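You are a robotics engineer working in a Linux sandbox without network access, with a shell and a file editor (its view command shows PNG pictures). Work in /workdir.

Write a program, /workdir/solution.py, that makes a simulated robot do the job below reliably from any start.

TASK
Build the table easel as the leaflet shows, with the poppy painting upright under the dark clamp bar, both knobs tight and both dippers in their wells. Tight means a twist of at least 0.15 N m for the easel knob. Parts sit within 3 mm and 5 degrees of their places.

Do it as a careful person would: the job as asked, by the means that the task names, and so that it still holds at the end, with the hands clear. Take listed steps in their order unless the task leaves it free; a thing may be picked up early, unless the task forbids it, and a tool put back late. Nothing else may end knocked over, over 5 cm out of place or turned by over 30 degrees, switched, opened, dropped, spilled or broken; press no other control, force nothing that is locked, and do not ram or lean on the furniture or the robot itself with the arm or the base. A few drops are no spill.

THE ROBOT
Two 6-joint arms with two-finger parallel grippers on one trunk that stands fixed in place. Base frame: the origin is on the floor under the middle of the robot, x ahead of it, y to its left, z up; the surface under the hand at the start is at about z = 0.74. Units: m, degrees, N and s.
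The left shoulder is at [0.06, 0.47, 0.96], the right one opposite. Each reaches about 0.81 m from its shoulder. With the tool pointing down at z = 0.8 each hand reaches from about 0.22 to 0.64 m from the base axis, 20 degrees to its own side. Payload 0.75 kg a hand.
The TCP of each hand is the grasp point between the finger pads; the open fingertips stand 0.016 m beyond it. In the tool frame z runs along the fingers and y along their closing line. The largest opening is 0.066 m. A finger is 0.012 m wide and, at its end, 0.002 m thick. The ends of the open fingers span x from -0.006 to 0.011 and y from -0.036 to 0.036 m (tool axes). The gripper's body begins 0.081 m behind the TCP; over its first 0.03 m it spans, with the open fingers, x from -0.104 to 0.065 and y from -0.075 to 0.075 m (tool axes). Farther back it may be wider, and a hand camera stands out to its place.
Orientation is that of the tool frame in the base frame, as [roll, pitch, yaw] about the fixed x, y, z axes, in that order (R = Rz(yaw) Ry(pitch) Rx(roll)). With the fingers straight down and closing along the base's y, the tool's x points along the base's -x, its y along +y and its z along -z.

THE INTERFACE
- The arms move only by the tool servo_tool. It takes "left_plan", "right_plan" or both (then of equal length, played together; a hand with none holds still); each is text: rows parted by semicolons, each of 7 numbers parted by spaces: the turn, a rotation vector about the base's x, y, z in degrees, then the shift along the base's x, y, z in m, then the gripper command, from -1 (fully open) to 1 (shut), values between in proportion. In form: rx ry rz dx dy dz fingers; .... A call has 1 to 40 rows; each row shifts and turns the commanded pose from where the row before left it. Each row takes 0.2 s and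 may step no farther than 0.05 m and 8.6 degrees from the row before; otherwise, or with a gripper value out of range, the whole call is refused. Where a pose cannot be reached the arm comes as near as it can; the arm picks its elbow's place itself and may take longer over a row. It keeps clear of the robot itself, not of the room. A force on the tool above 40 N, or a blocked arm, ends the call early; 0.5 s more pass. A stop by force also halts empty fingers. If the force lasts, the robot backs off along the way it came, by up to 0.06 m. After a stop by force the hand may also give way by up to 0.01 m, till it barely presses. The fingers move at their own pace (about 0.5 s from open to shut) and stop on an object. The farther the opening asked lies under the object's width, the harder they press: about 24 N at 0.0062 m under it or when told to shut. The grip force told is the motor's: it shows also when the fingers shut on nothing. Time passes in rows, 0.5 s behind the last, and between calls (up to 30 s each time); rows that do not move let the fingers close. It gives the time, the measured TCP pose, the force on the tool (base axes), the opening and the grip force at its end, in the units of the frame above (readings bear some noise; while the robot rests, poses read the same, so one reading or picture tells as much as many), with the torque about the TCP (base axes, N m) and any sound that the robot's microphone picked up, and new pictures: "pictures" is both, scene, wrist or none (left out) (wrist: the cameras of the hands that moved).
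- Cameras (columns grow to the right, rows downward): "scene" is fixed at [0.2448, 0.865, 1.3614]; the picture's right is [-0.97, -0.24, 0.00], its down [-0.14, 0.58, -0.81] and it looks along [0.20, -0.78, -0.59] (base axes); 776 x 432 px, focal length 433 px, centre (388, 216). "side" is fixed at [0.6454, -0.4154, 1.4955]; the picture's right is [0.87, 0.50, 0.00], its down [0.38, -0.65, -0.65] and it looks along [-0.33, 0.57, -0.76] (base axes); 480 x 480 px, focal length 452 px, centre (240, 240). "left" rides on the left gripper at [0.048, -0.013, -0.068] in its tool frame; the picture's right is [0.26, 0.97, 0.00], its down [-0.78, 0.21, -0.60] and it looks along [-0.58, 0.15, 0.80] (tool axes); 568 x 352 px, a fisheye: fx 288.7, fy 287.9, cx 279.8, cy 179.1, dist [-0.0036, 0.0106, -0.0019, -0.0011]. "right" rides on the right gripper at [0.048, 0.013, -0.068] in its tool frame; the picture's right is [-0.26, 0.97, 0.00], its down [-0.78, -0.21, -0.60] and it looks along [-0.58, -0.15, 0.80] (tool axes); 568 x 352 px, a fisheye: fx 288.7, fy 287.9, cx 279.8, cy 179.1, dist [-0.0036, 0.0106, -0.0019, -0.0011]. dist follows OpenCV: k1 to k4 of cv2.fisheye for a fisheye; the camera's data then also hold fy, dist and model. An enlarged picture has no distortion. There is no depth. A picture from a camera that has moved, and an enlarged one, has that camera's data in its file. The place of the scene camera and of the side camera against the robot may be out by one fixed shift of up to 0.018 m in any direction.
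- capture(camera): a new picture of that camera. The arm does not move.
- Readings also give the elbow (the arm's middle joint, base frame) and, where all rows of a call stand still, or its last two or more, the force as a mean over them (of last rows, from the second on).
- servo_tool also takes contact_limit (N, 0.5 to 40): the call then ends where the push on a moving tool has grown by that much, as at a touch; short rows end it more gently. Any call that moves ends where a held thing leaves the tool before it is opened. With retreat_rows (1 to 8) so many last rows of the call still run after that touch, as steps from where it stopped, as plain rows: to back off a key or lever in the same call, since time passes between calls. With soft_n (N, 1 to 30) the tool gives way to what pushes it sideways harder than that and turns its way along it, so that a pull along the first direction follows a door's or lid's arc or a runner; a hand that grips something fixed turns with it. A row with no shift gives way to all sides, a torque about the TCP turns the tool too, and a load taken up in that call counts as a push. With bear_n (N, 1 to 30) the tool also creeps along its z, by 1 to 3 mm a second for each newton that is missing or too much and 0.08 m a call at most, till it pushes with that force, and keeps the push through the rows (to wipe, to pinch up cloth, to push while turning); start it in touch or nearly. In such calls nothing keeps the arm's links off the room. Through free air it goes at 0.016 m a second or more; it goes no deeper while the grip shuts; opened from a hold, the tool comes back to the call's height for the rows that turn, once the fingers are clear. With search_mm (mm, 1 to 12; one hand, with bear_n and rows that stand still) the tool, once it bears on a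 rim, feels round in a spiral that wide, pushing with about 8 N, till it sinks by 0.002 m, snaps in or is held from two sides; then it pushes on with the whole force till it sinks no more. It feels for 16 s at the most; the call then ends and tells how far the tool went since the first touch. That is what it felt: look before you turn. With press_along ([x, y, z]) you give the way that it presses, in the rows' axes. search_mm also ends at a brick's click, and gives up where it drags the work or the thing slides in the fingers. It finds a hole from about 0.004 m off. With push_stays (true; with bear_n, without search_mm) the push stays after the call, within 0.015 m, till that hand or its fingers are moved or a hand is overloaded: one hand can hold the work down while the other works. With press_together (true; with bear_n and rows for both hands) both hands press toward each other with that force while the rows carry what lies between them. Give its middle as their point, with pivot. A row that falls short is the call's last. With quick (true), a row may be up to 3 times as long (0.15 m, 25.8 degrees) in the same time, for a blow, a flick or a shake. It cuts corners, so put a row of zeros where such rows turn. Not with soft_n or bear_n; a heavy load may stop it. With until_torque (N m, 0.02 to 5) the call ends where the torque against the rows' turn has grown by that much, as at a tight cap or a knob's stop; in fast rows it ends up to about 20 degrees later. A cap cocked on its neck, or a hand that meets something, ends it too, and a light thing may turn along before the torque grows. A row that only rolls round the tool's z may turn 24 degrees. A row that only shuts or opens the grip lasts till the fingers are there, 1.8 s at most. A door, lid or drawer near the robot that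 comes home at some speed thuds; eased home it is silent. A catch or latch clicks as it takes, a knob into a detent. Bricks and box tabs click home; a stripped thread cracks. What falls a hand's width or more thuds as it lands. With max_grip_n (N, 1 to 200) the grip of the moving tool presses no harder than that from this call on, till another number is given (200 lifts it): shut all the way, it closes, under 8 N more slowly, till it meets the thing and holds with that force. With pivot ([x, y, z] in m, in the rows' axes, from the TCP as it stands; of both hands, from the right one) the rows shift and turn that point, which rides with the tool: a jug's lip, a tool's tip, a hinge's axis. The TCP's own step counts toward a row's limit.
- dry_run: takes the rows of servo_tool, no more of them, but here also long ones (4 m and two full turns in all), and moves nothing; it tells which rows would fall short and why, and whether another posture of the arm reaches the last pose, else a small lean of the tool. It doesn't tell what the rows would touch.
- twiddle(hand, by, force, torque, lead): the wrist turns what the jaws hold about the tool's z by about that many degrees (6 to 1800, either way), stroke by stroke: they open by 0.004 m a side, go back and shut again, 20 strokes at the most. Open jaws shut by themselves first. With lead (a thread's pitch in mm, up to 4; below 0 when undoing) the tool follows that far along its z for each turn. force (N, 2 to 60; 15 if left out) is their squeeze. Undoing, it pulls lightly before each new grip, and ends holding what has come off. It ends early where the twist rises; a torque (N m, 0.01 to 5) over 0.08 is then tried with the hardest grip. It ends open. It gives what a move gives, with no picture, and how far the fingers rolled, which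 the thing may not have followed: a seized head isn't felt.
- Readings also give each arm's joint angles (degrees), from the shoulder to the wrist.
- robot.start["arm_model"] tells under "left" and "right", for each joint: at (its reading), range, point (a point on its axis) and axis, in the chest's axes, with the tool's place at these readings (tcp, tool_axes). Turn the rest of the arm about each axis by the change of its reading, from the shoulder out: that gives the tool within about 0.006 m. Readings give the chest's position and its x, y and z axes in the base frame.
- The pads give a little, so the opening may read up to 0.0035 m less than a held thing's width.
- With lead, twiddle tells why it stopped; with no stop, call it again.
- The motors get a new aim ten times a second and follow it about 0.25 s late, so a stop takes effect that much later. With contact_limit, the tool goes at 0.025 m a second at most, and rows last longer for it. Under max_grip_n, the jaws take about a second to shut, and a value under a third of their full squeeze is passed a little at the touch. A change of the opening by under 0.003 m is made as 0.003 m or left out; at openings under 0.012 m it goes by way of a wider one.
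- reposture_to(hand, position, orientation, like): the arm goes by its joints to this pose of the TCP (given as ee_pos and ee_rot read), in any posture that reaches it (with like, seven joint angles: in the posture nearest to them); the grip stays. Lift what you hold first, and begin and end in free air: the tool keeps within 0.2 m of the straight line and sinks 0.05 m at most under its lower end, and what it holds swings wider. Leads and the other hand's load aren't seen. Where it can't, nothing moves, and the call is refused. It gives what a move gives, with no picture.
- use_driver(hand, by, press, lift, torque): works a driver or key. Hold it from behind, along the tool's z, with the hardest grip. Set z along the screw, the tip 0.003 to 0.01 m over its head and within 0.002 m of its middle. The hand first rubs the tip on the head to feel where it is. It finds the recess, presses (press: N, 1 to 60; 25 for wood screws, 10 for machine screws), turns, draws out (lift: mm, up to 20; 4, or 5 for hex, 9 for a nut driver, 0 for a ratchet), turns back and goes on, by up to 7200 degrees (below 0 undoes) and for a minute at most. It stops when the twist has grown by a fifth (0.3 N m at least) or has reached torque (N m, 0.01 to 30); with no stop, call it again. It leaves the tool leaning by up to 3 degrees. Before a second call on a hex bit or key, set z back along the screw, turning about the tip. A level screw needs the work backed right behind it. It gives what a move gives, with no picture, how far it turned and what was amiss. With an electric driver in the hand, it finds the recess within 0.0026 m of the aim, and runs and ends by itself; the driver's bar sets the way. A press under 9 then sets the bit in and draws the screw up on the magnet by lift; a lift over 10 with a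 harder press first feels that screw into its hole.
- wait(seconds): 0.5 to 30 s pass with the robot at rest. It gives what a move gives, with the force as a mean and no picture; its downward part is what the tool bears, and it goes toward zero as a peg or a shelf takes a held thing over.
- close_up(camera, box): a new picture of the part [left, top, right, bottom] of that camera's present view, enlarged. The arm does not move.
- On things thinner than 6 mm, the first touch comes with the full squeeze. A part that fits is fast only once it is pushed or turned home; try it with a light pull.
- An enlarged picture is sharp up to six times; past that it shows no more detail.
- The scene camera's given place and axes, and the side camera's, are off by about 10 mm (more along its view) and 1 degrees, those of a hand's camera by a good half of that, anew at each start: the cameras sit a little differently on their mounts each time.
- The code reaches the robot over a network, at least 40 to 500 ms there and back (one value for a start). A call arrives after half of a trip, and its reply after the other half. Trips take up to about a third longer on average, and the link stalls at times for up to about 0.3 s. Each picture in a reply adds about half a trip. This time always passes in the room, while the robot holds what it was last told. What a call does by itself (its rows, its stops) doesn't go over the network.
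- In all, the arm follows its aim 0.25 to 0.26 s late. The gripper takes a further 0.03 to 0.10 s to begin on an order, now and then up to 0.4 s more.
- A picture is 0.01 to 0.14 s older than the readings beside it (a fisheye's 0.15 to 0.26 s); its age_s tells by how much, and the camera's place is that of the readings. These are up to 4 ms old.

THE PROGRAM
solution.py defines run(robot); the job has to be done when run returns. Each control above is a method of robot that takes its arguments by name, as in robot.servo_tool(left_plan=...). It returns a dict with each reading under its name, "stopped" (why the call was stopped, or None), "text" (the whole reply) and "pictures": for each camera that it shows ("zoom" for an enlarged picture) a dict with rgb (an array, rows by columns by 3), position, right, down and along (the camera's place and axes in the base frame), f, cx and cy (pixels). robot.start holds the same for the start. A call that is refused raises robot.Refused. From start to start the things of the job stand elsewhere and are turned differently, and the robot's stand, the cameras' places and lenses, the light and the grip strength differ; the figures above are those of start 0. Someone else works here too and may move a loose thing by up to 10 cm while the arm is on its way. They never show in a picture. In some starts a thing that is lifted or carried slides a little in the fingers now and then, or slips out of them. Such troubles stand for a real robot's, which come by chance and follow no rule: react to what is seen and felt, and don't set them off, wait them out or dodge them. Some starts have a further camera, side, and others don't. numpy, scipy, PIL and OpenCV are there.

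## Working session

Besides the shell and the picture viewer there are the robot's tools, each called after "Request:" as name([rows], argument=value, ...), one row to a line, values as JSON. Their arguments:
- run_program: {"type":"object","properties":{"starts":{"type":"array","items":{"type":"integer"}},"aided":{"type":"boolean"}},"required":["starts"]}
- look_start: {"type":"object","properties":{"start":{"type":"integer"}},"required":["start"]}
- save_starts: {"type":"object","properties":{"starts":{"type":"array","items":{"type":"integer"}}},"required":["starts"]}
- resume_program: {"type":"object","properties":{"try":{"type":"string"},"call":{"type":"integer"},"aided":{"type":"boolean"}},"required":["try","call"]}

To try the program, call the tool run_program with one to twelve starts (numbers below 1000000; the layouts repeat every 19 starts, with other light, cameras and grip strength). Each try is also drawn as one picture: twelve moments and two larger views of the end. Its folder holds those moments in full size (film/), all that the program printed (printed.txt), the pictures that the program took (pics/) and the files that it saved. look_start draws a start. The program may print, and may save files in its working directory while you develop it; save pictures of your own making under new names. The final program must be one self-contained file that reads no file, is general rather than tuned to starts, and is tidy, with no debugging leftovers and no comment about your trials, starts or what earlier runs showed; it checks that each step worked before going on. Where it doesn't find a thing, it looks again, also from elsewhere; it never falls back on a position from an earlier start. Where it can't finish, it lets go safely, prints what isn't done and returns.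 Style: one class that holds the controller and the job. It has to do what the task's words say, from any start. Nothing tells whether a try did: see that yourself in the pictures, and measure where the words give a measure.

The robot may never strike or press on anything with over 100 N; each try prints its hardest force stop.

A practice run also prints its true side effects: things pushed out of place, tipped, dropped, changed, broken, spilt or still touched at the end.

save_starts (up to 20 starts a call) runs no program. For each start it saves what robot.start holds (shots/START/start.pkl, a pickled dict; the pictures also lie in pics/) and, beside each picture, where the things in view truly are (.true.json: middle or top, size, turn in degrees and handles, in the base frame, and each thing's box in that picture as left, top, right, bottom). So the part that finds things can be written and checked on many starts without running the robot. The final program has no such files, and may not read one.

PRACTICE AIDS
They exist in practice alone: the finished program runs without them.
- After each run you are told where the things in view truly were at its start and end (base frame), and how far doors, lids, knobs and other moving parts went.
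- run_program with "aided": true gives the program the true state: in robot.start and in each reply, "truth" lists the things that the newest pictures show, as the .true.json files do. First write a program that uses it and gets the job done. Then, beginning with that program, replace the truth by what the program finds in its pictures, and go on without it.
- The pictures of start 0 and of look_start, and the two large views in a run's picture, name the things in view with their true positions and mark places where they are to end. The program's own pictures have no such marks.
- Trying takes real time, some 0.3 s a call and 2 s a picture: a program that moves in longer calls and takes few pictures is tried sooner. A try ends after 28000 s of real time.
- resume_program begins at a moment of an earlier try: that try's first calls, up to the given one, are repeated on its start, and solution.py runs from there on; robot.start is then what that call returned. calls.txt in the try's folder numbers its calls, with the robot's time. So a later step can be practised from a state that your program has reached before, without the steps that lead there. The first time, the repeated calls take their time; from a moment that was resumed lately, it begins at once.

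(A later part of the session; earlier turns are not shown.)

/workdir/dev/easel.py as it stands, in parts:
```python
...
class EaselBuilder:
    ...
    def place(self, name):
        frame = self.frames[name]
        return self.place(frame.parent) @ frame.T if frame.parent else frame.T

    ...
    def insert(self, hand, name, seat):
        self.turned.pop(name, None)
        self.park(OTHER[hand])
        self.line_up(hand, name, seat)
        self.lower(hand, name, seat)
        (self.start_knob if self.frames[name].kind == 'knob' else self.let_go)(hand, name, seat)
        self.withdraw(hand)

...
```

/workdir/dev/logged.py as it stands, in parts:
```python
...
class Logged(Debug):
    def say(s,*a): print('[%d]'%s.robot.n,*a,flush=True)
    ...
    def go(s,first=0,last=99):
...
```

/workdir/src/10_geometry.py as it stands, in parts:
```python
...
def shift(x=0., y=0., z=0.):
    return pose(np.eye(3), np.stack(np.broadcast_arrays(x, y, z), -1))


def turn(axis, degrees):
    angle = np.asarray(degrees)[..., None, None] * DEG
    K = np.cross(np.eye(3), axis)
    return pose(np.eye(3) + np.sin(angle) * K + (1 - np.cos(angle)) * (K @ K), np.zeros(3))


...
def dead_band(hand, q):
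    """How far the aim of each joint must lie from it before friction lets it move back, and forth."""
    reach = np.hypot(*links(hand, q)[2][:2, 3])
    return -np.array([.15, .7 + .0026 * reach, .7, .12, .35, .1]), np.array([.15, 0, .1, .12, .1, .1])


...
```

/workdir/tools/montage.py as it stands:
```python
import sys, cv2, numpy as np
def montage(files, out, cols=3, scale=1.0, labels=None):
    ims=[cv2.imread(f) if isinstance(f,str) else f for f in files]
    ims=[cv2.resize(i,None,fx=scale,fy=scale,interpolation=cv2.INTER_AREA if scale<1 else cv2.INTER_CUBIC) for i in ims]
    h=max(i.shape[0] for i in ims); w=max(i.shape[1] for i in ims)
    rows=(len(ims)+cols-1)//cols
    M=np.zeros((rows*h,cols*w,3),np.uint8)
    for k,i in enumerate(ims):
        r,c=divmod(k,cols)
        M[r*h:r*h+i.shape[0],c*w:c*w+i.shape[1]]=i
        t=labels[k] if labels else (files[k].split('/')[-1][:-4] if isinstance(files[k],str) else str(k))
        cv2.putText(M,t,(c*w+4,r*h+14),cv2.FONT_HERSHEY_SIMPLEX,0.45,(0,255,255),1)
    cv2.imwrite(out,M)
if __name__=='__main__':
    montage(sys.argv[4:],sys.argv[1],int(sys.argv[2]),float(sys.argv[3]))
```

```bash
cd /workdir && sed -n '18,75p' runs/033_start44/printed.txt | cut -c1-200; sed -n '26,42p' runs/033_start50/printed.txt | cut -c1-200; sed -n '26,42p' runs/033_start52/printed.txt | cut -c1-200; cat src/90_job.py
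```

```text
[54] STEP 1 clearing the dipper 1 away
== s1 call 54 t=119 cpu=71
[54] STEP 2 clearing the dipper 2 away
== s2 call 54 t=119 cpu=71
[54] STEP 3 clearing the knob 1 away
== s3 call 54 t=119 cpu=71
[54] STEP 4 clearing the knob 2 away
== s4 call 54 t=119 cpu=71
[54] STEP 5 standing the base
[54] site [454.  22.] 0 [-59.4, -27.0, -27.5, -27.6, -10.3, -10.8, -12.9, -13.4, -12.9, -13.9, -27.9, -20.2, -10.9, -12.4, -12.1] cpu 128
[54] pick base left skew 0 merit 1.50 [-75. -27.  22.] [ 0. -0. -1.]
[61]       settle left True 3 made good 9.3 [ 0.4 -0.3  0.3 -1.8  0.9  7.4]
[68]       settle left False 5 made good 8.2 [ 0.3 -0.3  0.  -1.1 -1.4  4.8]
[71]   closed [-0.3  0.3 -0.   1.1  1.3 -4.8] [ 0.   0.3 -0.   1.4  0.1 -4.9] 31.7 marks 65
[74]   load MOVED [ 0.1  0.9 -0.1  1.2  0.2 -4.8] blur 1.9 31.7
[74] set down [454.  22. 740.] 0
  !! call 75 servo_tool stopped in row 7 (left hand): the force on the tool passed its limit at 40 N (the readings are from after the stop); the commanded pose is now the measured one []
  !! call 77 servo_tool stopped in row 15 (left hand): the force on the tool passed its limit at 40 N (the readings are from after the stop); the commanded pose is now the measured one []
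[78]       no travel left [  39.   66.   32.    1.   85. -143.] [ 55.  57.  47.   0.  75. -35.] [22. 30.]
Setback: the left arm found no clear way
[91] search []
[91] searched; lost set()
[91] set down [454.  22. 740.] 0
  !! call 92 servo_tool stopped in row 8 (left hand): the force on the tool passed its limit at 40 N (the readings are from after the stop); the commanded pose is now the measured one []
  !! call 94 servo_tool stopped in row 12 (left hand): the force on the tool passed its limit at 40 N (the readings are from after the stop); the commanded pose is now the measured one []
[95]       no travel left [  41.   66.   32.    1.   86. -131.] [ 55.  57.  47.   0.  75. -35.] [12. 30.]
Setback: the left arm found no clear way
[108] search []
[108] searched; lost set()
[108] set down [454.  22. 740.] 0
  !! call 109 servo_tool stopped in row 8 (left hand): the force on the tool passed its limit at 40 N (the readings are from after the stop); the commanded pose is now the measured one []
  !! call 111 servo_tool stopped in row 12 (left hand): the force on the tool passed its limit at 40 N (the readings are from after the stop); the commanded pose is now the measured one []
[112]       no travel left [  43.   66.   33.    1.   86. -120.] [ 55.  57.  47.   0.  75. -35.] [10. 30.]
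Setback: the left arm found no clear way
[125] search []
[125] searched; lost set()
[125] set down [454.  22. 740.] 0
[128]   load MOVED [ 0.2 -1.   0.   0.6  0.2 -4.6] blur 6.3 31.7
[131]       settle base False 3 made good 10.6 [  1.    0.1   0.2  -2.1   2.6 -10.6]
== s5 call 136 t=259 cpu=203
[136] STEP 6 fitting the post
[136] pick post 1 left skew 0 merit 2.93 [ -0.   6. 128.] [ 0. -1. -0.]
[152]   closed [ 0.1  0.   0.  -1.1 -1.  -2. ] [ 0.2  0.4 -0.2 -1.1  0.1 -2.1] 15.0 marks None
[155]   load meas [ 0.2  0.3  0.  -1.4  0.  -1.7] blur 4.5 15.0
[158]   load meas [ 0.1 -0.5  0.2 -1.6  0.1 -1.3] blur 5.4 15.0
[160]   load meas [ 0.1 -0.6  0.2 -1.4  0.1 -1.2] blur 6.1 15.0
[163]   inspect True [0.41 0.48 1.1  1.32 1.51 1.22]
[166]   inspect True [0.28 0.24 0.8  0.36 0.68 0.69]
[168]   load meas [-0.5 -0.2  0.2 -1.2 -0.2 -2. ] blur 2.7 15.0
[176]       came 10 [-0.3 -0.5 -0.   0.6  0.5  1.7]
[177]       slid 33 [-0.2 -0.3  0.2  1.5 -0.4  2.9] [-4.4, 5.6, 1.9]
[178]       slid 26 [-0.1 -0.4 -0.1  2.2 -0.9  1.6] [-3.8, 5.7, 3.5]
[180]   load meas [-0.5  1.4  0.3 -1.3 -0.1 -1.8] blur 3.5 15.0
[181]       slid 17 [ 0.1 -0.3  0.   1.8 -0.3  3.2] [-5.1, 7.8, 2.3]
[182]       slid 8 [ 0.2 -0.9  0.2  4.1 -0.9  5.7] [-5.4, 7.9, 4.9]
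[183]       slid -1 [ 0.2 -1.5  0.1  6.6 -1.9 12.9] [-5.0, 8.3, 10.0]
[185]   load meas [-0.6  5.5  0.9 -1.9 -0.1 -1.4] blur 4.5 15.2
[186]       slid 6 [ 0.4 -0.4  0.2  1.9  0.3  2.4] [-3.9, 6.7, 3.9]
[54] STEP 5 standing the base
[54] site [370. -57.] 75 [-12.3, -20.2, -20.5, -20.2, -20.2, -9.5, -20.2, -5.7, -5.1, -5.4, -5.8, -5.9, -5.1, -6.4, -6.8] cpu 91
[54] pick base right skew 0 merit 2.47 [ -3. -75.  22.] [ 0. -0. -1.]
[66]       settle right True 4 made good 7.8 [ 0.1 -0.1 -0.3 -1.1 -0.5  0.2]
[69]   closed [-0.1  0.1  0.3  1.1  0.5 -0.2] [-0.1 -0.1  0.2  1.7 -0.1  0.5] 60.8 marks 79
[72]   load kept [-0.1 -0.1  0.2  1.7 -0.1  0.5] blur 1.6 60.8
[72] set down [370. -57. 740.] 75
[76]   load kept [-0.1 -0.1  0.2  1.7 -0.1  0.5] blur 1.8 60.8
[80]       settle base False 4 made good 19.0 [  0.4   0.8   0.1  -2.6   1.1 -11.6]
  !! call 82 servo_tool stopped in row 1 (right hand): the force on the tool passed its limit at 40 N (the readings are from after the stop); the commanded pose is now the measured one []
== s5 call 85 t=191 cpu=174
[85] STEP 6 fitting the post
[85] pick post 2 left skew 0 merit 2.88 [ -0.   5. 129.] [ 0.   -0.98 -0.17]
[98]       settle left True 5 made good 5.5 [ 0.2 -0.1  0.1 -0.6  0.6  0.4]
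[103]   closed [-0.2  0.1 -0.1  0.6 -0.6 -0.4] [-0.8 -0.3  0.7  0.6 -0.2  0.1] 14.8 marks None
[106]   load meas [-0.7  0.4 -0.3  0.6 -0.1  0.8] blur 5.0 14.8
[109]   load meas [-0.8  0.1 -0.3  0.7 -0.   0.8] blur 6.2 14.8
[54] STEP 5 standing the base
[54] site [442.  59.] 0 [-62.4, -10.9, -10.9, -11.4, -12.4, -29.1, -31.6, -18.1, -24.0, -31.6, -30.5, -30.4, -24.7, -25.0, -48.0] cpu 96
[54] pick base left skew 0 merit 2.08 [-75. -28.  21.] [ 0.    0.17 -0.98]
[63]       settle left True 5 made good 6.1 [-0.1  0.  -0.  -0.1  0.9 -0.4]
[72]   closed [ 0.   0.1 -0.   0.2 -0.1 -0.6] [-0.   0.2 -0.   0.2  0.1 -0.7] 31.7 marks 60
[75]   load kept [-0.   0.2 -0.   0.2  0.1 -0.7] blur 1.5 31.7
[75] set down [442.  59. 740.] 0
[78]   load kept [-0.   0.2 -0.   0.2  0.1 -0.7] blur 1.6 31.7
[82]       settle base False 4 made good 17.0 [ 0.7  0.8 -0.1 -2.2  3.8 -8.1]
  !! call 84 servo_tool stopped in row 2 (left hand): the force on the tool passed its limit at 40 N (the readings are from after the stop); the commanded pose is now the measured one []
== s5 call 87 t=212 cpu=179
[87] STEP 6 fitting the post
[87] pick post 1 left skew 0 merit 2.92 [ -0.   5. 129.] [ 0.   -0.98 -0.17]
[100]   closed [-0.4 -0.1  0.1  0.5 -0.4  0.7] [ 0.1 -0.5  0.2  0.6  0.2  0.2] 14.9 marks 17
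[103]   load kept [ 0.1 -0.5  0.2  0.6  0.2  0.2] blur 4.8 14.9
[107]   load MOVEDmeas [-0.9  1.3 -0.4 -0.7  0.6  2. ] blur 7.2 14.9
[109]   load meas [-1.   1.4 -0.4 -0.9  0.7  2.1] blur 7.6 14.9
    # ------------------------------------------------------------ the steps

    def tidy(self, name):
        """Stands a small part that lies askew, or where the easel is to be built, upright on a board."""
        part = PARTS[self.frames[name].kind]
        room = self.room_for('left', self.runs(part.poses), part.widths + GAP, FLOOR)
        puts = dict.fromkeys(HANDS, self.merit(1, room) - part.costs)
        require(name not in self.lost, f'the {name} was not found')
        for _ in range(3):
            if self.frames[name].parent == 'table':
                T = inverse(self.bench()) @ self.place(name)
                stray = T[2, 2] < .97 or T[2, 3] < BOARD_TOP / 2 and abs(T[0, 3]) < 150
                plan = stray and self.plan_detour(self.ways_to_take([name], puts)[1], self.plan_relay, 0, puts)
                if not plan:
                    return
                self.pick_up(plan)
            hand = self.frames[name].parent
            relay = self.plan_relay(hand, name, self.relative(hand, name), self.arms[hand].width, puts)
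            require(relay, f'there is no place to stand the {name}')
            self.set_down(hand, relay.place)

    def sites(self):
        """Poses for the base between the boards, as near to the robot as the table allows."""
        front = np.concatenate([self.solids(board) for board in BOARDS])[..., 0].min()
        ahead, aside, yaw = grid([-28, -5, 20, 45, 70], np.arange(-48, 49, 12), np.arange(0, 360, 15))
        sites = shift(0, self.bench()[1, 3] + aside, self.place('table')[2, 3]) @ turn(Z, yaw)
        sites = shift(front + ahead - carried(sites, MODELS['base'].solids)[..., 0].min((1, 2))) @ sites
        return sites[self.vacant(sites)]

    def vacant(self, sites):
        return clearance(carried(sites @ shift(z=12), MODELS['base'].solids), self.scenery(['base'])) > 9

    def order(self):
        """The seats in the leaflet's order. Of a pair, the one farther from the hand that is likely to come is first."""
        for kind, seats in SEATS.items():
            away = (self.place('base') @ seats)[:, :3, 3] - SHOULDER['right' if kind == 'dipper' else 'left'][:3, 3]
            yield from ((kind, seats[index]) for index in np.argsort(-np.linalg.norm(away, axis=1)))

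    def rehearse(self, site, to_beat):
        """Plans the whole build with the base at a site, on a copy of the belief and with room to spare, and gives its merit."""
        real, total = (self.frames, self.covariance, self.keep_out), 0.
        self.frames, self.covariance = {name: Record(**vars(frame)) for name, frame in real[0].items()}, real[1].copy()
        self.keep_out = np.r_[self.keep_out, FURNITURE[:1] + [6, 0, 16]]
        self.add('base', 'table', inverse(self.place('table')) @ site, NUDGED)
        for kind, seat in self.order():
            names = self.named(kind, ['table'])
            plan = self.plan_fetch(names, site @ seat)
            name, total = (plan.name, total + plan.merit - 3) if plan else (names[0], total - 20)
            self.seat_part(name, seat)
            if kind == 'knob':
                strokes = self.plan_strokes(name, site @ seat)
                total += min(strokes.merit + .5, 0) if strokes else -20
            if total < to_beat:
                break
        self.frames, self.covariance, self.keep_out = real
        return total

    def plan_carrying(self, site):
        """How the base is best taken up to be stood at a site, or None."""
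        part, fixed = PARTS['base'], self.scenery(['base'])
        merits = np.array([self.rate_taking(hand, 'base')[0, 0] - part.costs
                           + self.rate(hand, self.runs(site @ part.poses, LIFT * Z), part.widths + GAP, fixed) for hand in HANDS])
        k, g = np.unravel_index(np.argmax(merits), merits.shape)
        if merits[k, g] > -np.inf and self.vacant(site[None])[0]:
            return Record(name='base', hand=HANDS[k], skew=0, grip=part.poses[g], width=part.widths[g], merit=merits[k, g])

    def choose_site(self):
        """Where the arms can work on the easel best. More sites are tried while none allows every step."""
        sites, tried = self.sites(), []
        best, chosen = self.rehearse(self.place('base'), -60) + 1, self.place('base')
        for spacing, site in product((20, 5), sites[np.argsort(-self.rate_sites(sites))]):
            wanted = 14 if best > -18 else 600 / spacing
            if len(tried) < wanted and all(np.linalg.norm(step_between(site, other)) > spacing for other in tried):
                carrying = self.plan_carrying(site)
                if carrying:
                    tried.append(site)
                    merit = self.rehearse(site, best) + (carrying.merit - 3) / 3
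                    best, chosen = (merit, site) if merit > best else (best, chosen)
        return chosen

    def place_base(self):
        """Stands the base at the best site."""
        def arrived():
            return np.all(np.abs(untwist(inverse(self.site) @ self.place('base'))) < [4, 4, 5, 15, 15, 8])

        require(not self.lost, f'not found: {", ".join(self.lost)}')
        if not self.named('base', HANDS):
            if self.site is None or not arrived() and not self.plan_carrying(self.site):
                self.site = self.choose_site()
            if arrived():
                return
            self.pick_up(self.plan_carrying(self.site))
        self.set_down(self.frames['base'].parent, self.site)
        require(arrived(), 'the base does not stand at its site')

    def fit(self, kind, seat):
        """Puts a part into one of its seats, going on from wherever an earlier attempt has left it."""
        name = next((name for name in self.named(kind, ['base', 'mast']) if np.linalg.norm(self.error_at(name, seat)[3:5]) < 30), None)
        if name is None:
            hand, name = self.bring(kind, seat)
            self.insert(hand, name, seat)
        if kind == 'knob':
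            self.tighten(name, seat)
        if not self.check_seated(name, seat):
            if kind != 'knob':
                self.refit(name, seat)
            require(False, f'the {name} did not sit right')

    def clear(self, hand):
        """Lays down whatever the hand still holds, as flat as the grip allows, and parks the hand."""
        arm = self.arms[hand]
        if arm.load:
            lying = turn(X, 90) if arm.load == 'painting' else LOOKS[self.frames[arm.load].kind].rests[0]
            for slant in (0, 15, 30, 45, 60):
                tilts = turn(X, slant) @ turn(Z, AROUND) @ lying
                places, eases = self.plan_standing(hand, arm.load, self.relative(hand, arm.load), arm.width, tilts, 2000)
                if len(places):
                    break
            require(len(places), f'there is no free place for the {arm.load}')
            self.set_down(hand, places[np.argmax(eases)])
        require(self.park(hand), f'the {hand} arm found no clear way back')

    def persist(self, step, *arguments, attempts=8):
        """Tries a step till it works, and looks the table over after each setback."""
        for attempt in range(attempts):
            try:
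                if attempt and step not in (self.survey, self.clear):
                    self.review()
                step(*arguments)
                return True
            except (RuntimeError, self.robot.Refused) as setback:
                print('Setback:', setback)
        return False

    def steps(self):
        yield 'finding the parts', self.survey, ()
        for name in SOUGHT[-4:]:
            yield f'clearing the {name} away', self.tidy, (name,)
        yield 'standing the base', self.place_base, ()
        for kind, seat in list(self.order()):
            yield f'fitting the {kind}', self.fit, (kind, seat)

    def build(self):
        undone = next((what for what, step, arguments in self.steps() if not self.persist(step, *arguments)), None)
        for hand in HANDS:
            self.persist(self.clear, hand, attempts=3)
        print(f'Not done: {undone}, and the steps after it.' if undone else 'The easel is built.')


def run(robot):
    EaselBuilder(robot).build()
```

View /workdir/runs/033_start44/film.png

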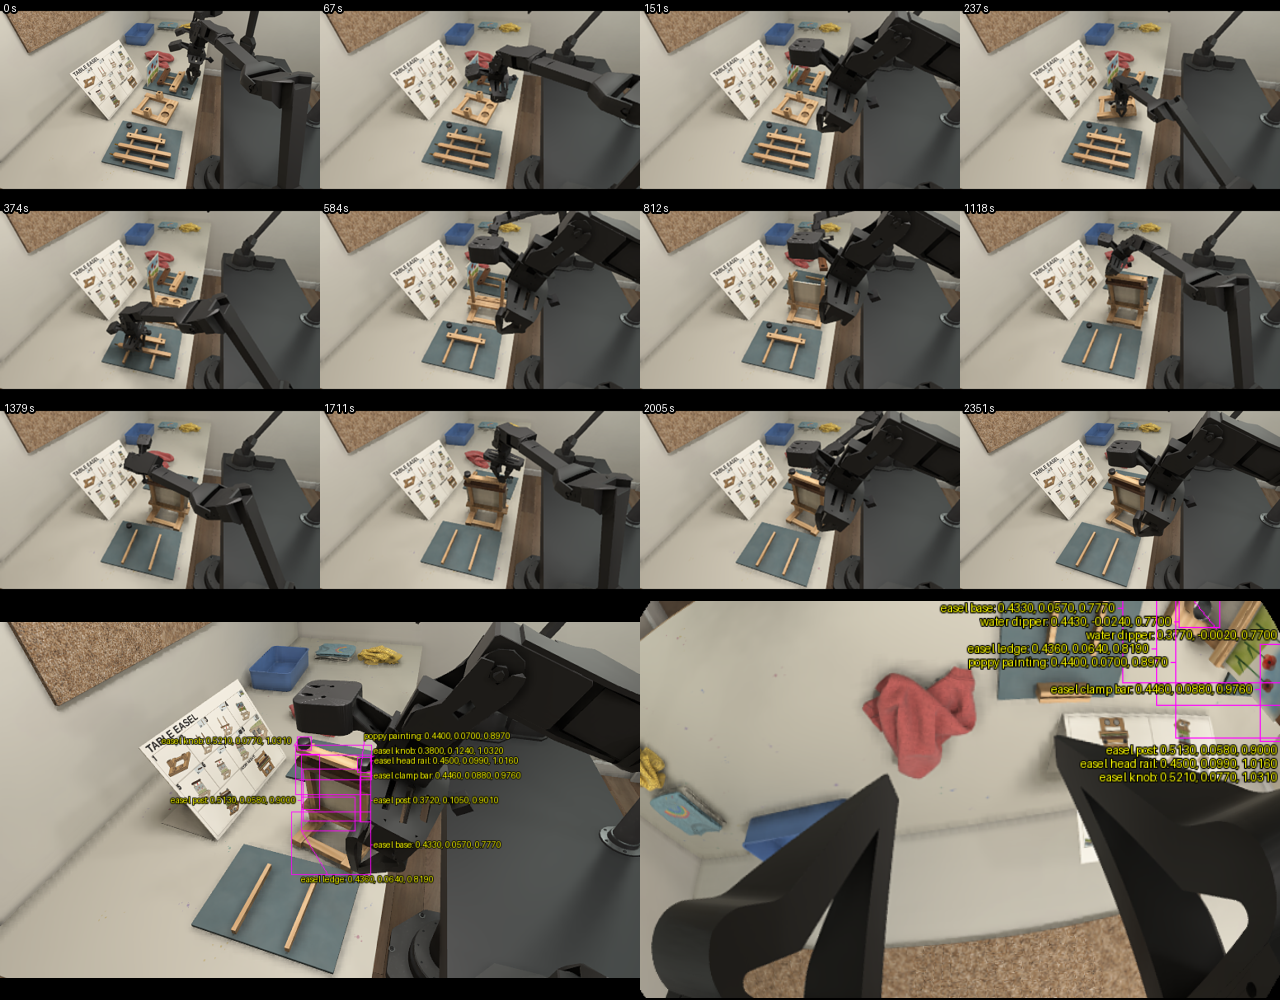

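```bash
cd /workdir && sed -n '/STEP 13/,/STEP 14/p' runs/033_start44/printed.txt | cut -c1-170 | tail -42; cat src/80_fitting.py
```

```text
[890]   load kept [ 0.3 -0.  -0.2  1.   0.1 -2.2] blur 0.9 26.4
[894]       came 7 [-0.2 -0.1 -0.  -0.2  0.4  0.5]
[895]       slid 5 [ 0.2 -0.4 -0.2  0.9  1.3  1.8] [0.0, -0.3, 7.6]
[897]   load kept [ 0.3 -0.  -0.2  1.   0.1 -2.2] blur 1.0 26.4
[898]       slid 3 [ 0.3 -0.5 -0.2  1.3  1.3  3.6] [-0.8, 3.3, 7.7]
[901]   inspect True [0.64 0.59 1.84 0.55 1.05 0.48]
[901]   on stud True [ 0.3 -0.5 -0.2  1.3  1.3  6.6] [ 0.4 -0.7 -0.2  0.5  0.3  7. ]
[901]   lowered [ 0.4 -0.7 -0.2  0.5  0.3  7. ] [-1.2, 2.6, 8.6]
[908]   strokes left 210 lean 0 -0.25 180
[914]       settle left True 2 made good 5.3 [-0.1 -0.  -0.  -0.5 -0.3  2.1]
[923]    stroke 390 [-0.08] 0.06 [27.1, 49.9]
[930]       settle left True 3 made good 5.4 [-0.2  0.1  0.3  0.4  0.  -0.2]
[932]    stroke 600 [-0.05] 0.02 [26.4, 49.9]
[975]    stroke 1650 [] 0.03 [0.0, 49.9]
Setback: the knob 1 did not get tight
[984]    unregistered scene 984
[986]    unregistered scene 986
[988]    unregistered scene 988
[990]    unregistered side 990
[992]    unregistered side 992
[994] search ['base', 'left board']
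[994]    found left board 0.72  [518. 291. 754.] up [0. 0. 1.] yaw -93 6
[997]    unregistered left 997
[997]    unregistered left 997
[1000]    unregistered left 1000
[1000]    unregistered left 1000
[1011]    unregistered left 1011
[1011]    unregistered left 1011
[1015]    unregistered left 1015
[1015]    unregistered left 1015
[1019]    unregistered right 1019
[1024]    found base 0.37  [431.  58. 774.] up [0. 0. 1.] yaw -19 10
[1038] searched; lost set()
[1038]   strokes left 210 lean 0 -0.30 1650
[1044]       settle left True 2 made good 5.1 [ 0.2 -0.2 -0.  -0.6  0.1 -0.2]
[1054]    stroke 1860 [-0.08] 0.06 [26.8, 66.0]
[1071]    stroke 2070.0 [-0.02, 0.03, 0.04, 0.01, 0.06, 0.01, 0.06, 0.04, 0.05] 0.03 [26.8, 66.0]
[1091]    stroke 2190.0 [0.0, 0.05, 0.04, 0.01, 0.03, 0.04, 0.06, 0.04, 0.05, 0.08, 0.11, 0.19, 0.14, 0.21, 0.24] 0.03 [26.4, 66.0]
[1098]   inspect True [0.63 0.47 0.5  0.37 0.38 0.81]
[1098]   seated True [ 0.1  0.1 -0.   0.3 -0.5 -0.3]
== s13 call 1098 t=1994 cpu=252
[1098] STEP 14 fitting the dipper
    # ------------------------------------------------------------ fitting a part

    def nudge_easel(self):
        """Allows for what a touch may have done to the easel."""
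        self.loosen('base', NUDGED)
        self.loosen('mast', MAST_PLAY / 2)

    def inspect(self, hand, name, spot, doubt, across=None, avoid=None, reach=130):
        """Looks with a free hand at a part and at the easel round a spot. Tells whether both were made out."""
        around = {other: self.edge_points(other, spot, reach) for other in self.things('base') if other != name}
        around = sorted((other for other in around if len(around[other]) > 10), key=lambda other: -len(around[other]))[:3] or ['base']
        groups = [self.edge_points(name, spot, reach), *(self.edge_points(other, spot, reach) for other in around)]
        if not self.go_look(hand, [np.concatenate(groups[1:]), groups[0]], across=across, avoid=avoid):
            return False
        view = self.snap(hand, np.concatenate(groups))
        return bool(view and self.sight_easel(view, around) and self.follow_up(view, name, doubt))

    def sight_easel(self, view, names):
        """Aligns parts of the easel; if none fits, the easel is sought farther off."""
        names = sorted(names, key=lambda name: -len(self.outline_in(view, name).uv))
        found = self.follow_up(view, names[0], SHOVED, 'base')
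        return any([found] + [(self.align(view, name) or 0) >= FITS for name in names[1:]])

    def crosswise(self, hand):
        return unit(self.place(hand + ' camera')[:3, 2] * [1, 1, 0])

    def over_seat(self, name, seat, height):
        return self.place(HOSTS[self.frames[name].kind]) @ seat @ shift(z=height)

    def error_at(self, name, seat):
        """How far a part is from a seat, in the seat's axes."""
        return untwist(inverse(self.over_seat(name, seat, 0)) @ self.place(name))

    def slide(self, hand, name, seat, height, pace=3.):
        """Moves the load along its seat's axis."""
        self.glide(hand, self.over_seat(name, seat, height) @ self.relative(hand, name), pace, touching=True)

    def line_up(self, hand, name, seat):
        """Brings the load over its seat and measures, from several sides, how the two lie to each other."""
        kind, watcher = self.frames[name].kind, OTHER[hand]
        entry = PARTS[kind].entry
        for _ in range(2):
            hover = self.over_seat(name, seat, entry + HOVER) @ self.relative(hand, name)
            if np.linalg.norm(step_between(self.place(hand), hover)) > 12:
                self.move_to(hand, hover)
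            self.check_load(hand)
        tools = self.over_seat(name, seat, np.linspace(entry + HOVER, 0, 4)) @ self.relative(hand, name)
        avoid = self.swept(hand, np.r_[tools, tools[-1:] @ shift(z=-BACK_OFF)])
        spot, seen = self.over_seat(name, seat, entry)[:3, 3], 0
        for look in range(6):
            seen += self.inspect(watcher, name, spot, self.in_hand(name, spread([4, 8, 4], [5, 2, 5], GRIP_POINT)),
                                 self.crosswise(watcher) if look else None, avoid)
            if seen >= 2 and np.diag(self.doubt(name, HOSTS[kind]))[3:5].max() < 1.2 ** 2:
                break
        require(seen, f'the {name} and its place could not be seen together')

    def come_down(self, hand, name, seat):
        """Brings the load to just over its entry. All the last steps go down, so that no joint has to turn back."""
        entry = PARTS[self.frames[name].kind].entry
        self.settle(hand, name, self.over_seat(name, seat, entry + HOVER), [1.5, 1.5, 1.5, 3, 3, 5], 3)
        self.check_load(hand, .3)
        for attempt in range(5):
            for height in entry + np.array([14, 10, 6.5, 3.5]):
                self.glide(hand, self.over_seat(name, seat, height) @ self.relative(hand, name), 3)
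            if np.all(np.abs(self.error_at(name, seat @ shift(z=height))) < np.multiply([.8, .8, .5, .8, .8, 3], 1 + attempt / 4)):
                return
        require(False, f'the {name} could not be lined up')

    def lower(self, hand, name, seat):
        """Lowers the load along its seat's axis. If it catches before it is well in, it is raised again."""
        part, rest = PARTS[self.frames[name].kind], self.rest_height(name)
        self.come_down(hand, name, seat)
        heights = [height for height in part.entry - np.r_[3, 10, 19, 28, 38, 60:300:35] if height > rest + 3] + [rest - 1]
        for k, height in enumerate(heights):
            self.slide(hand, name, seat, height)
            if k in (1, 4) or height == heights[-1]:
                self.check_load(hand, .5)
            error = self.error_at(name, seat @ shift(z=height))
            if error[5] > 8 or np.abs(error[:2]).max() > 5:
                break
        if height == heights[-1] or self.error_at(name, seat)[5] < part.engaged:
            self.press_home(hand, name, seat)
        if self.error_at(name, seat)[5] > part.engaged or self.frames[name].kind == 'knob' and not self.on_stud(hand, name, seat):
            self.slide(hand, name, seat, part.entry + HOVER, 4)
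            require(False, f'the {name} caught on its way down')

    def rest_height(self, name):
        """The height over its seat down to which a part goes without being turned."""
        return THREAD_RISE * max(1 - self.turned.get(name, 0) / THREAD_TURN, 0) if self.frames[name].kind == 'knob' else 0.

    def press_home(self, hand, name, seat):
        rest = self.rest_height(name)
        for press in PARTS[self.frames[name].kind].presses:
            height = self.error_at(name, seat)[5]
            if press == 3 or height > rest + press / 3:
                self.slide(hand, name, seat, max(rest, height - 3) - press, 2)

    def seat_part(self, name, seat, rise=0.):
        """Enters a part as one of the easel, free only in the ways that its seat leaves it."""
        kind = self.frames[name].kind
        self.add(name, 'base' if kind == 'dipper' else 'mast', seat @ shift(z=rise),
                 spread(.25 if kind == 'post' else [.7, .5, .5], [3 if kind == 'painting' else .4, .5, 2]))
        self.lost.discard(name)

    def let_go(self, hand, name, seat):
        """Leaves a part in its seat. It may stay as high as it was, or slide down."""
        self.glide(hand, self.place(hand), touching=True)
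        rise = max(self.error_at(name, seat)[5], 0) / 2
        self.seat_part(name, seat, rise)
        self.loosen(name, spread(0, rise * Z))
        self.release(hand)

    def withdraw(self, hand):
        self.back_off(hand)
        self.nudge_easel()
        self.park(hand)

    def insert(self, hand, name, seat):
        self.turned.pop(name, None)
        self.park(OTHER[hand])
        self.line_up(hand, name, seat)
        self.lower(hand, name, seat)
        (self.start_knob if self.frames[name].kind == 'knob' else self.let_go)(hand, name, seat)
        self.withdraw(hand)

    def check_seated(self, name, seat):
        """Measures a part that was let go, and tells whether it sits in its seat."""
        spot, seen = self.solids(name).mean((0, 1)), 0
        near, far = sorted(HANDS, key=lambda hand: np.linalg.norm(self.place(hand + ' camera')[:3, 3] - spot))
        for look, hand in enumerate((near, near, near, far, far)):
            seen += self.inspect(hand, name, spot, spread([3, 3, 2], [3, 3, 8]), self.crosswise(hand) if look else None, reach=170)
            off = untwist(inverse(seat) @ self.frames[name].T)
            off = np.abs(off) * [1, 1, len(PARTS[self.frames[name].kind].twins) < 6, 1, 1, off[5] > 0]
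            if seen and np.all(off + np.sqrt(np.diag(self.doubt(name, self.frames[name].parent))) < TOLERANCE - .5):
                break
        self.lost.update([] if seen else [name])
        require(seen, f'the {name} could not be seen in its place')
        return np.all(off < TOLERANCE - .2)

    def refit(self, name, seat):
        """Takes hold again of a part that doesn't sit right. It is pressed home, or lifted out if it is beside its seat."""
        plan = self.plan_fetch([name], self.place('base') @ seat)
        require(plan, f'the {name} does not sit right and cannot be reached')
        self.park(OTHER[plan.hand])
        beside = np.abs(self.error_at(name, seat)[3:5]).max() > 2.5
        self.grasp(plan)
        if beside and self.frames[name].kind in ('painting', 'dipper'):
            self.slide(plan.hand, name, seat, PARTS[self.frames[name].kind].entry + HOVER)
        else:
            self.press_home(plan.hand, name, seat)
            self.let_go(plan.hand, name, seat)
            self.withdraw(plan.hand)

    # ------------------------------------------------------------ the knobs

    def swing(self, hand, seat, grip, start, end, press=0.):
        """Turns the tool about the stud, from one angle to another."""
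        angles = np.linspace(start, end, int(abs(end - start) / 7) + 2)
        tools = self.place('mast') @ seat @ shift(z=-press) @ turn(Z, angles) @ grip
        return self.follow(hand, self.postures(hand, tools)[0], touching=press > 0)

    def on_stud(self, hand, name, seat):
        """Looks from the side whether the held knob has gone over the stud's tip, down to the thread."""
        self.nudge_easel()
        self.inspect(OTHER[hand], name, self.place(name)[:3, 3], self.in_hand(name, SLIDE), Z)
        return np.all(np.abs(self.error_at(name, seat @ shift(z=THREAD_RISE))[3:]) < [2.5, 2.5, 2])

    def start_knob(self, hand, name, seat):
        """Gives the knob its first turn, pressed onto the stud, and lets it go."""
        self.park(OTHER[hand])
        grip = self.relative(hand, name)
        stroke = max(self.strokes(hand, name, self.place('mast') @ seat @ THREAD_START, grip[None])[0, 0], FIRST_STROKE)
        self.swing(hand, seat @ shift(z=THREAD_RISE), grip, 0, -stroke, 3)
        self.turned[name] = stroke
        self.seat_part(name, seat, self.rest_height(name))
        self.release(hand)
        self.swing(hand, self.frames[name].T, grip, -stroke, 0)

    def regrip_knob(self, hand, name, grip, angle):
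        """Turns the open fingers back to the start of the stroke and shuts them on the knob."""
        arm = self.arms[hand]
        self.swing(hand, self.frames[name].T, grip, angle, 0)
        self.loosen('base', NUDGED / 4)
        if self.follow_up(self.snap(hand), name, SHOVED / 3, 'base'):
            self.settle(hand, hand, self.place(name) @ grip, [1.5, 1.5, 3, 1.2, 1.2, 1.5], 3)
        self.set_fingers(hand, 0)
        return arm.opening > arm.width - 3

    def tighten(self, name, seat):
        """Screws a knob down stroke by stroke. Near the end of the thread it goes in small steps and feels the twist."""
        self.seat_part(name, seat, self.rest_height(name))
        plan = self.plan_strokes(name, self.place('mast') @ seat)
        require(plan, f'no hand can turn the {name}')
        hand, angle, free, firm, limit = plan.hand, plan.middle, [.1], [], self.turned[name] + 1.5 * THREAD_TURN
        self.park(OTHER[hand])
        self.arms[hand].width = PARTS['knob'].widths[0]
        self.approach(hand, name, turn(Z, angle) @ plan.grip, self.arms[hand].width + GAP)
        while len(firm) < 2 and self.turned[name] < limit:
            held, angle, felt = self.regrip_knob(hand, name, plan.grip, angle), 0, []
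            while held and angle > -plan.stroke and len(firm) < 2 and sum(twist > TIGHT / 2 for twist in felt) < 5:
                step = min(max(THREAD_TURN - 150 - self.turned[name], 8), plan.stroke + angle)
                self.swing(hand, self.frames[name].T, plan.grip, angle, angle - step, 1)
                angle, self.turned[name] = angle - step, self.turned[name] + step
                total = self.place('mast')[:3, :3] @ seat[:3, 2] @ self.reply[hand + '_ft_torque']
                felt.append(total - np.median(free))
                if step > 8:
                    free.append(total)
                elif felt[-1] > TIGHT:
                    firm.append(felt[-1])
            self.trace(name, felt, free)
            self.seat_part(name, seat, self.rest_height(name))
            self.release(hand)
            if not held:
                break
        self.swing(hand, self.frames[name].T, plan.grip, angle, plan.middle)
        self.withdraw(hand)
        require(len(firm) >= 2, f'the {name} did not get tight')
```

```bash
cd /workdir && ls runs/033_start44/v09[0-7]*.jpg; python3 tools/montage.py view/m.png 3 0.95 $(ls runs/033_start44/v09[1-7]*.jpg | head -12); sed -n '930,977p' runs/033_start44/calls.txt | awk '{printf "%s:%s:%s ", $1,$2,$4}'
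```

```text
runs/033_start44/v0901_right.jpg
runs/033_start44/v0912_left.jpg
runs/033_start44/v0916_left.jpg
runs/033_start44/v0921_left.jpg
runs/033_start44/v0927_left.jpg
runs/033_start44/v0936_left.jpg
runs/033_start44/v0943_left.jpg
runs/033_start44/v0949_left.jpg
runs/033_start44/v0958_left.jpg
runs/033_start44/v0966_left.jpg
runs/033_start44/v0974_left.jpg
930:1602.6:servo_tool 931:1603.9:servo_tool 932:1611.0:servo_tool 933:1612.3:servo_tool 934:1619.5:servo_tool 935:1620.7:wait 936:1620.9:capture 937:1622.1:servo_tool 938:1623.4:servo_tool 939:1630.6:servo_tool 940:1631.9:servo_tool 941:1639.1:servo_tool 942:1640.3:wait 943:1640.5:capture 944:1641.9:servo_tool 945:1649.1:servo_tool 946:1650.2:servo_tool 947:1657.3:servo_tool 948:1658.5:wait 949:1658.7:capture 950:1659.9:servo_tool 951:1660.8:servo_tool 952:1661.7:servo_tool 953:1663.2:servo_tool 954:1670.3:servo_tool 955:1671.4:servo_tool 956:1678.5:servo_tool 957:1679.7:wait 958:1679.9:capture 959:1681.1:servo_tool 960:1682.0:servo_tool 961:1683.3:servo_tool 962:1690.4:servo_tool 963:1691.7:servo_tool 964:1698.8:servo_tool 965:1700.0:wait 966:1700.2:capture 967:1701.5:servo_tool 968:1702.4:servo_tool 969:1703.7:servo_tool 970:1710.6:servo_tool 971:1711.9:servo_tool 972:1719.0:servo_tool 973:1720.2:wait 974:1720.4:capture 975:1721.8:servo_tool 976:1723.1:servo_tool 977:1727.3:servo_tool 
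```

View /workdir/view/m.png

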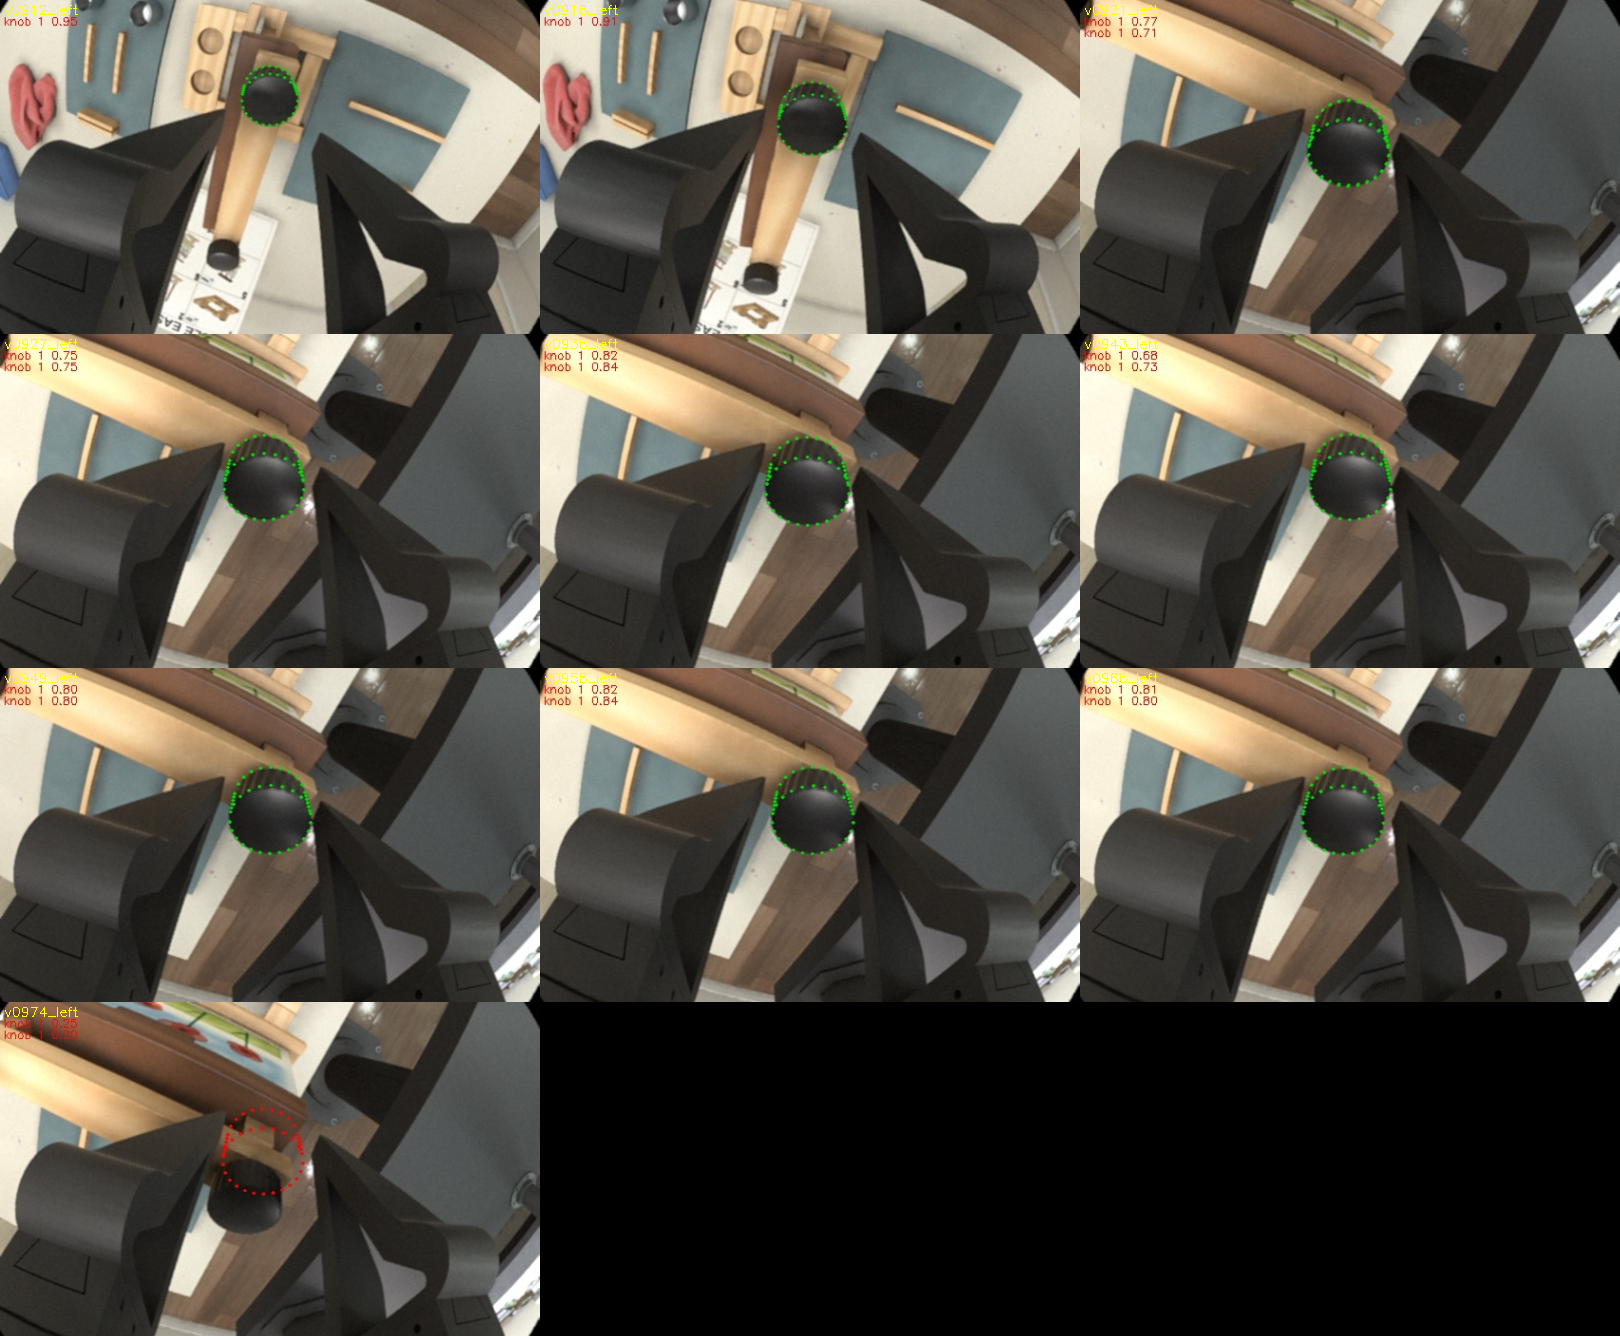

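```bash
cd /workdir && grep -n -A12 "def dead_band" src/10_geometry.py; grep -n -B2 -A22 "def solve_arm" src/10_geometry.py; cat > solution.py <<'E'
import sys; sys.path.insert(0,'/workdir/dev')
from logged import *
class L(Logged):
    def send(s,hand,aims,*a,**k):
        A=s.arms[hand]; r=super().send(hand,aims,*a,**k)
        s.say('    send',hand,len(aims),a,'z %.1f'%s.place('base')[2,3],'tool',s.place(hand)[:3,3].round(1),'q',A.read.round(1),'lag',(aims[-1]-A.read).round(1),'band',np.array(dead_band(hand,A.read))[:,:3].round(1).tolist(),s.reply[hand+'_force']); return r
def run(robot):
    b=L(robot,'/workdir/runs/033_start50/ck_s4.pk'); b.site=shift(370,-57,b.place('table')[2,3])@turn(Z,75); b.go(5,5)
E
grep "== s4" runs/033_start50/printed.txt
```

```text
147:def dead_band(hand, q):
148-    """How far the aim of each joint must lie from it before friction lets it move back, and forth."""
149-    reach = np.hypot(*links(hand, q)[2][:2, 3])
150-    return -np.array([.15, .7 + .0026 * reach, .7, .12, .35, .1]), np.array([.15, 0, .1, .12, .1, .1])
151-
152-
153-def read_pose(reply, hand):
154-    rotation = Rotation.from_euler('xyz', reply[hand + '_ee_rot'], degrees=True).as_matrix()
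155-    return pose(rotation, np.multiply(reply[hand + '_ee_pos'], 1000))
156-
157-
158-def read_joints(reply, hand):
159-    """The joint angles of a reply, refined by its tool pose."""
126-
127-
128:def solve_arm(hand, T):
129-    """The joint angles for tool poses given from the shoulder, and how far the arm stays from being stretched."""
130-    wrist = T[..., :3, 3] - HAND_LENGTH * T[..., :3, 2]
131-    upper, distance = np.hypot(ELBOW_OFFSET, UPPER_ARM), np.linalg.norm(wrist, axis=-1)
132-    bend = np.arccos(np.clip((distance ** 2 - upper ** 2 - FOREARM ** 2) / (2 * upper * FOREARM), -1, 1))
133-    pitch = np.arccos(wrist[..., 2] / distance) - np.arctan2(FOREARM * np.sin(bend), upper + FOREARM * np.cos(bend))
134-    crook = np.arctan2(ELBOW_OFFSET, UPPER_ARM)
135-    W = turn(Y, -(pitch + bend) / DEG) @ turn(Z, -heading(wrist)) @ T
136-    q = np.stack([heading(wrist) * DEG, pitch - crook, bend + crook, np.arctan2(W[..., 1, 2], W[..., 0, 2]),
137-                  np.arccos(np.clip(W[..., 2, 2], -1, 1)), np.arctan2(W[..., 2, 1], -W[..., 2, 0])], -1)
138-    return q / DEG * SENSE[hand], upper + FOREARM - distance
139-
140-
141-def joint_room(q):
142-    """Degrees left before a joint meets its limit, the wrist straightens or the gripper meets the forearm."""
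143-    folded = JOINT_HIGH[4] + 30 * np.minimum(np.cos(q[..., 5] * DEG), 0) - q[..., 4]
144-    return np.minimum(np.minimum(q - JOINT_LOW, JOINT_HIGH - q).min(-1), folded)
145-
146-
147-def dead_band(hand, q):
148-    """How far the aim of each joint must lie from it before friction lets it move back, and forth."""
149-    reach = np.hypot(*links(hand, q)[2][:2, 3])
150-    return -np.array([.15, .7 + .0026 * reach, .7, .12, .35, .1]), np.array([.15, 0, .1, .12, .1, .1])
== s4 call 54 t=112 cpu=82
```

Request:
resume_program(try="033_start50", call=54)

```text
start 50: the program ran to its end; ended at 164 s after 29 calls; force stops 0; side effects: none; picture: runs/040_start50/film.png
truly, at the start (base frame, m): easel base middle [0.409, -0.049, 0.773], turned -93.0 degrees; easel post middle [0.409, 0.295, 0.773], turned -89.0 degrees; water dipper middle [0.29, -0.26, 0.769], turned -90.0 degrees; easel post middle [0.409, 0.245, 0.773], turned -89.0 degrees; water dipper middle [0.281, -0.389, 0.769], turned -167.0 degrees; easel ledge middle [0.363, -0.305, 0.776], turned -90.0 degrees; poppy painting middle [0.54, -0.305, 0.824], turned -90.0 degrees; easel clamp bar middle [0.459, -0.297, 0.771], turned -63.0 degrees; easel head rail middle [0.41, 0.185, 0.772], turned 1.0 degrees; easel knob middle [0.395, 0.103, 0.758], turned 30.0 degrees; easel knob middle [0.521, 0.118, 0.758], turned -89.0 degrees; easel parts board middle [0.405, -0.305, 0.759], turned -90.0 degrees; easel parts board middle [0.409, 0.205, 0.752], turned -89.0 degrees; red painting shirt middle [0.562, -0.587, 0.762], its own corners (two of the hem, then the upper outer ends) [[0.542, -0.629, 0.741], [0.576, -0.594, 0.762], [0.495, -0.671, 0.743], [0.636, -0.619, 0.741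]], the middle of its top edge [0.484, -0.487, 0.744], 24% lying open; easel leaflet middle [0.721, -0.104, 0.873], turned -82.0 degrees
truly, at the end (base frame, m): easel base middle [0.361, -0.053, 0.773], turned 75.0 degrees; easel post middle [0.409, 0.295, 0.773], turned -89.0 degrees; water dipper middle [0.29, -0.26, 0.769], turned -90.0 degrees; easel post middle [0.409, 0.245, 0.773], turned -89.0 degrees; water dipper middle [0.281, -0.389, 0.769], turned -167.0 degrees; easel ledge middle [0.363, -0.305, 0.776], turned -90.0 degrees; poppy painting middle [0.54, -0.305, 0.824], turned -90.0 degrees; easel clamp bar middle [0.459, -0.297, 0.771], turned -63.0 degrees; easel head rail middle [0.41, 0.185, 0.772], turned 1.0 degrees; easel knob middle [0.395, 0.103, 0.758], turned 30.0 degrees; easel knob middle [0.521, 0.118, 0.758], turned -89.0 degrees
.6, -0.8]
[73]   load kept [-0.1 -0.3 -0.2  0.2 -0.1 -0. ] blur 1.7 60.8
[74]     send right 9 (False,) z 740.6 tool [437.8 -83.7 761.3] q [ 45.5  53.   63.    2.4  66.3 150.8] lag [-0.1 -1.8  1.1  0.2 -1.8 -0.1] band [[-0.2, -2.1, -0.7], [0.2, 0.0, 0.1]] [-0.1, -1.0, 16.6]
[75]     send right 3 (False,) z 740.1 tool [437.5 -83.7 761.2] q [ 45.5  52.2  64.5   2.6  64.6 150.8] lag [-0.1 -3.2 -0.5 -0.  -0.1  0. ] band [[-0.2, -2.1, -0.7], [0.2, 0.0, 0.1]] [0.8, -0.2, 9.0]
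[76]     send right 3 (False,) z 740.7 tool [438.1 -82.  762.2] q [ 45.6  52.1  64.5   2.4  64.3 150.6] lag [ 0.1 -3.1 -1.2 -0.1  0.7  0.3] band [[-0.2, -2.1, -0.7], [0.2, 0.0, 0.1]] [-1.9, -3.6, -4.0]
[77]     send right 1 (True,) z 740.8 tool [439.5 -79.7 762.5] q [ 45.7  52.5  63.8   2.3  64.4 150.7] lag [-0.  -2.4  0.5  0.1 -0.5 -0. ] band [[-0.2, -2.1, -0.7], [0.2, 0.0, 0.1]] [-8.2, -6.8, 0.3]
[77]       settle base False 4 made good 18.2 [  0.2   0.6   0.3  -1.4   1.8 -11. ]
[78]     send right 3 (True,) z 739.5 tool [440.4 -79.6 761. ] q [ 45.6  52.9  63.3   2.5  64.6 150.6] lag [-0.2 -0.   0.9  0.1 -1.9  0.4] band [[-0.2, -2.1, -0.7], [0.2, 0.0, 0.1]] [-15.3, -16.6, 24.1]
[79]     send right 2 () z 739.7 tool [440.5 -79.5 755.9] q [ 45.6  53.5  63.    2.5  64.3 151.8] lag [-0.2 -0.7  1.1  0.1 -1.5 -0.8] band [[-0.2, -2.1, -0.7], [0.2, 0.0, 0.1]] [-6.1, -4.7, 22.1]
[80]     send right 10 (False,) z 739.7 tool [437.6 -82.2 786.9] q [ 45.6  51.1  61.3   2.7  70.4 151.8] lag [-0.1 -4.4 -0.1 -0.1 -0.2 -0.2] band [[-0.2, -2.1, -0.7], [0.2, 0.0, 0.1]] [0.9, 1.1, -3.5]
== s5 call 82 t=158 cpu=1
ALL DONE
[83]     send right 26 (False,) z 739.9 tool [ 341.1 -443.6 1178.3] q [  4.9 -23.4  92.5   2.9  92.8  -0. ] lag [-0.4 -2.8  3.3 -0.3 -2.7 -0.5] band [[-0.2, -1.3, -0.7], [0.2, 0.0, 0.1]] [4.6, 1.2, 3.9]
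```

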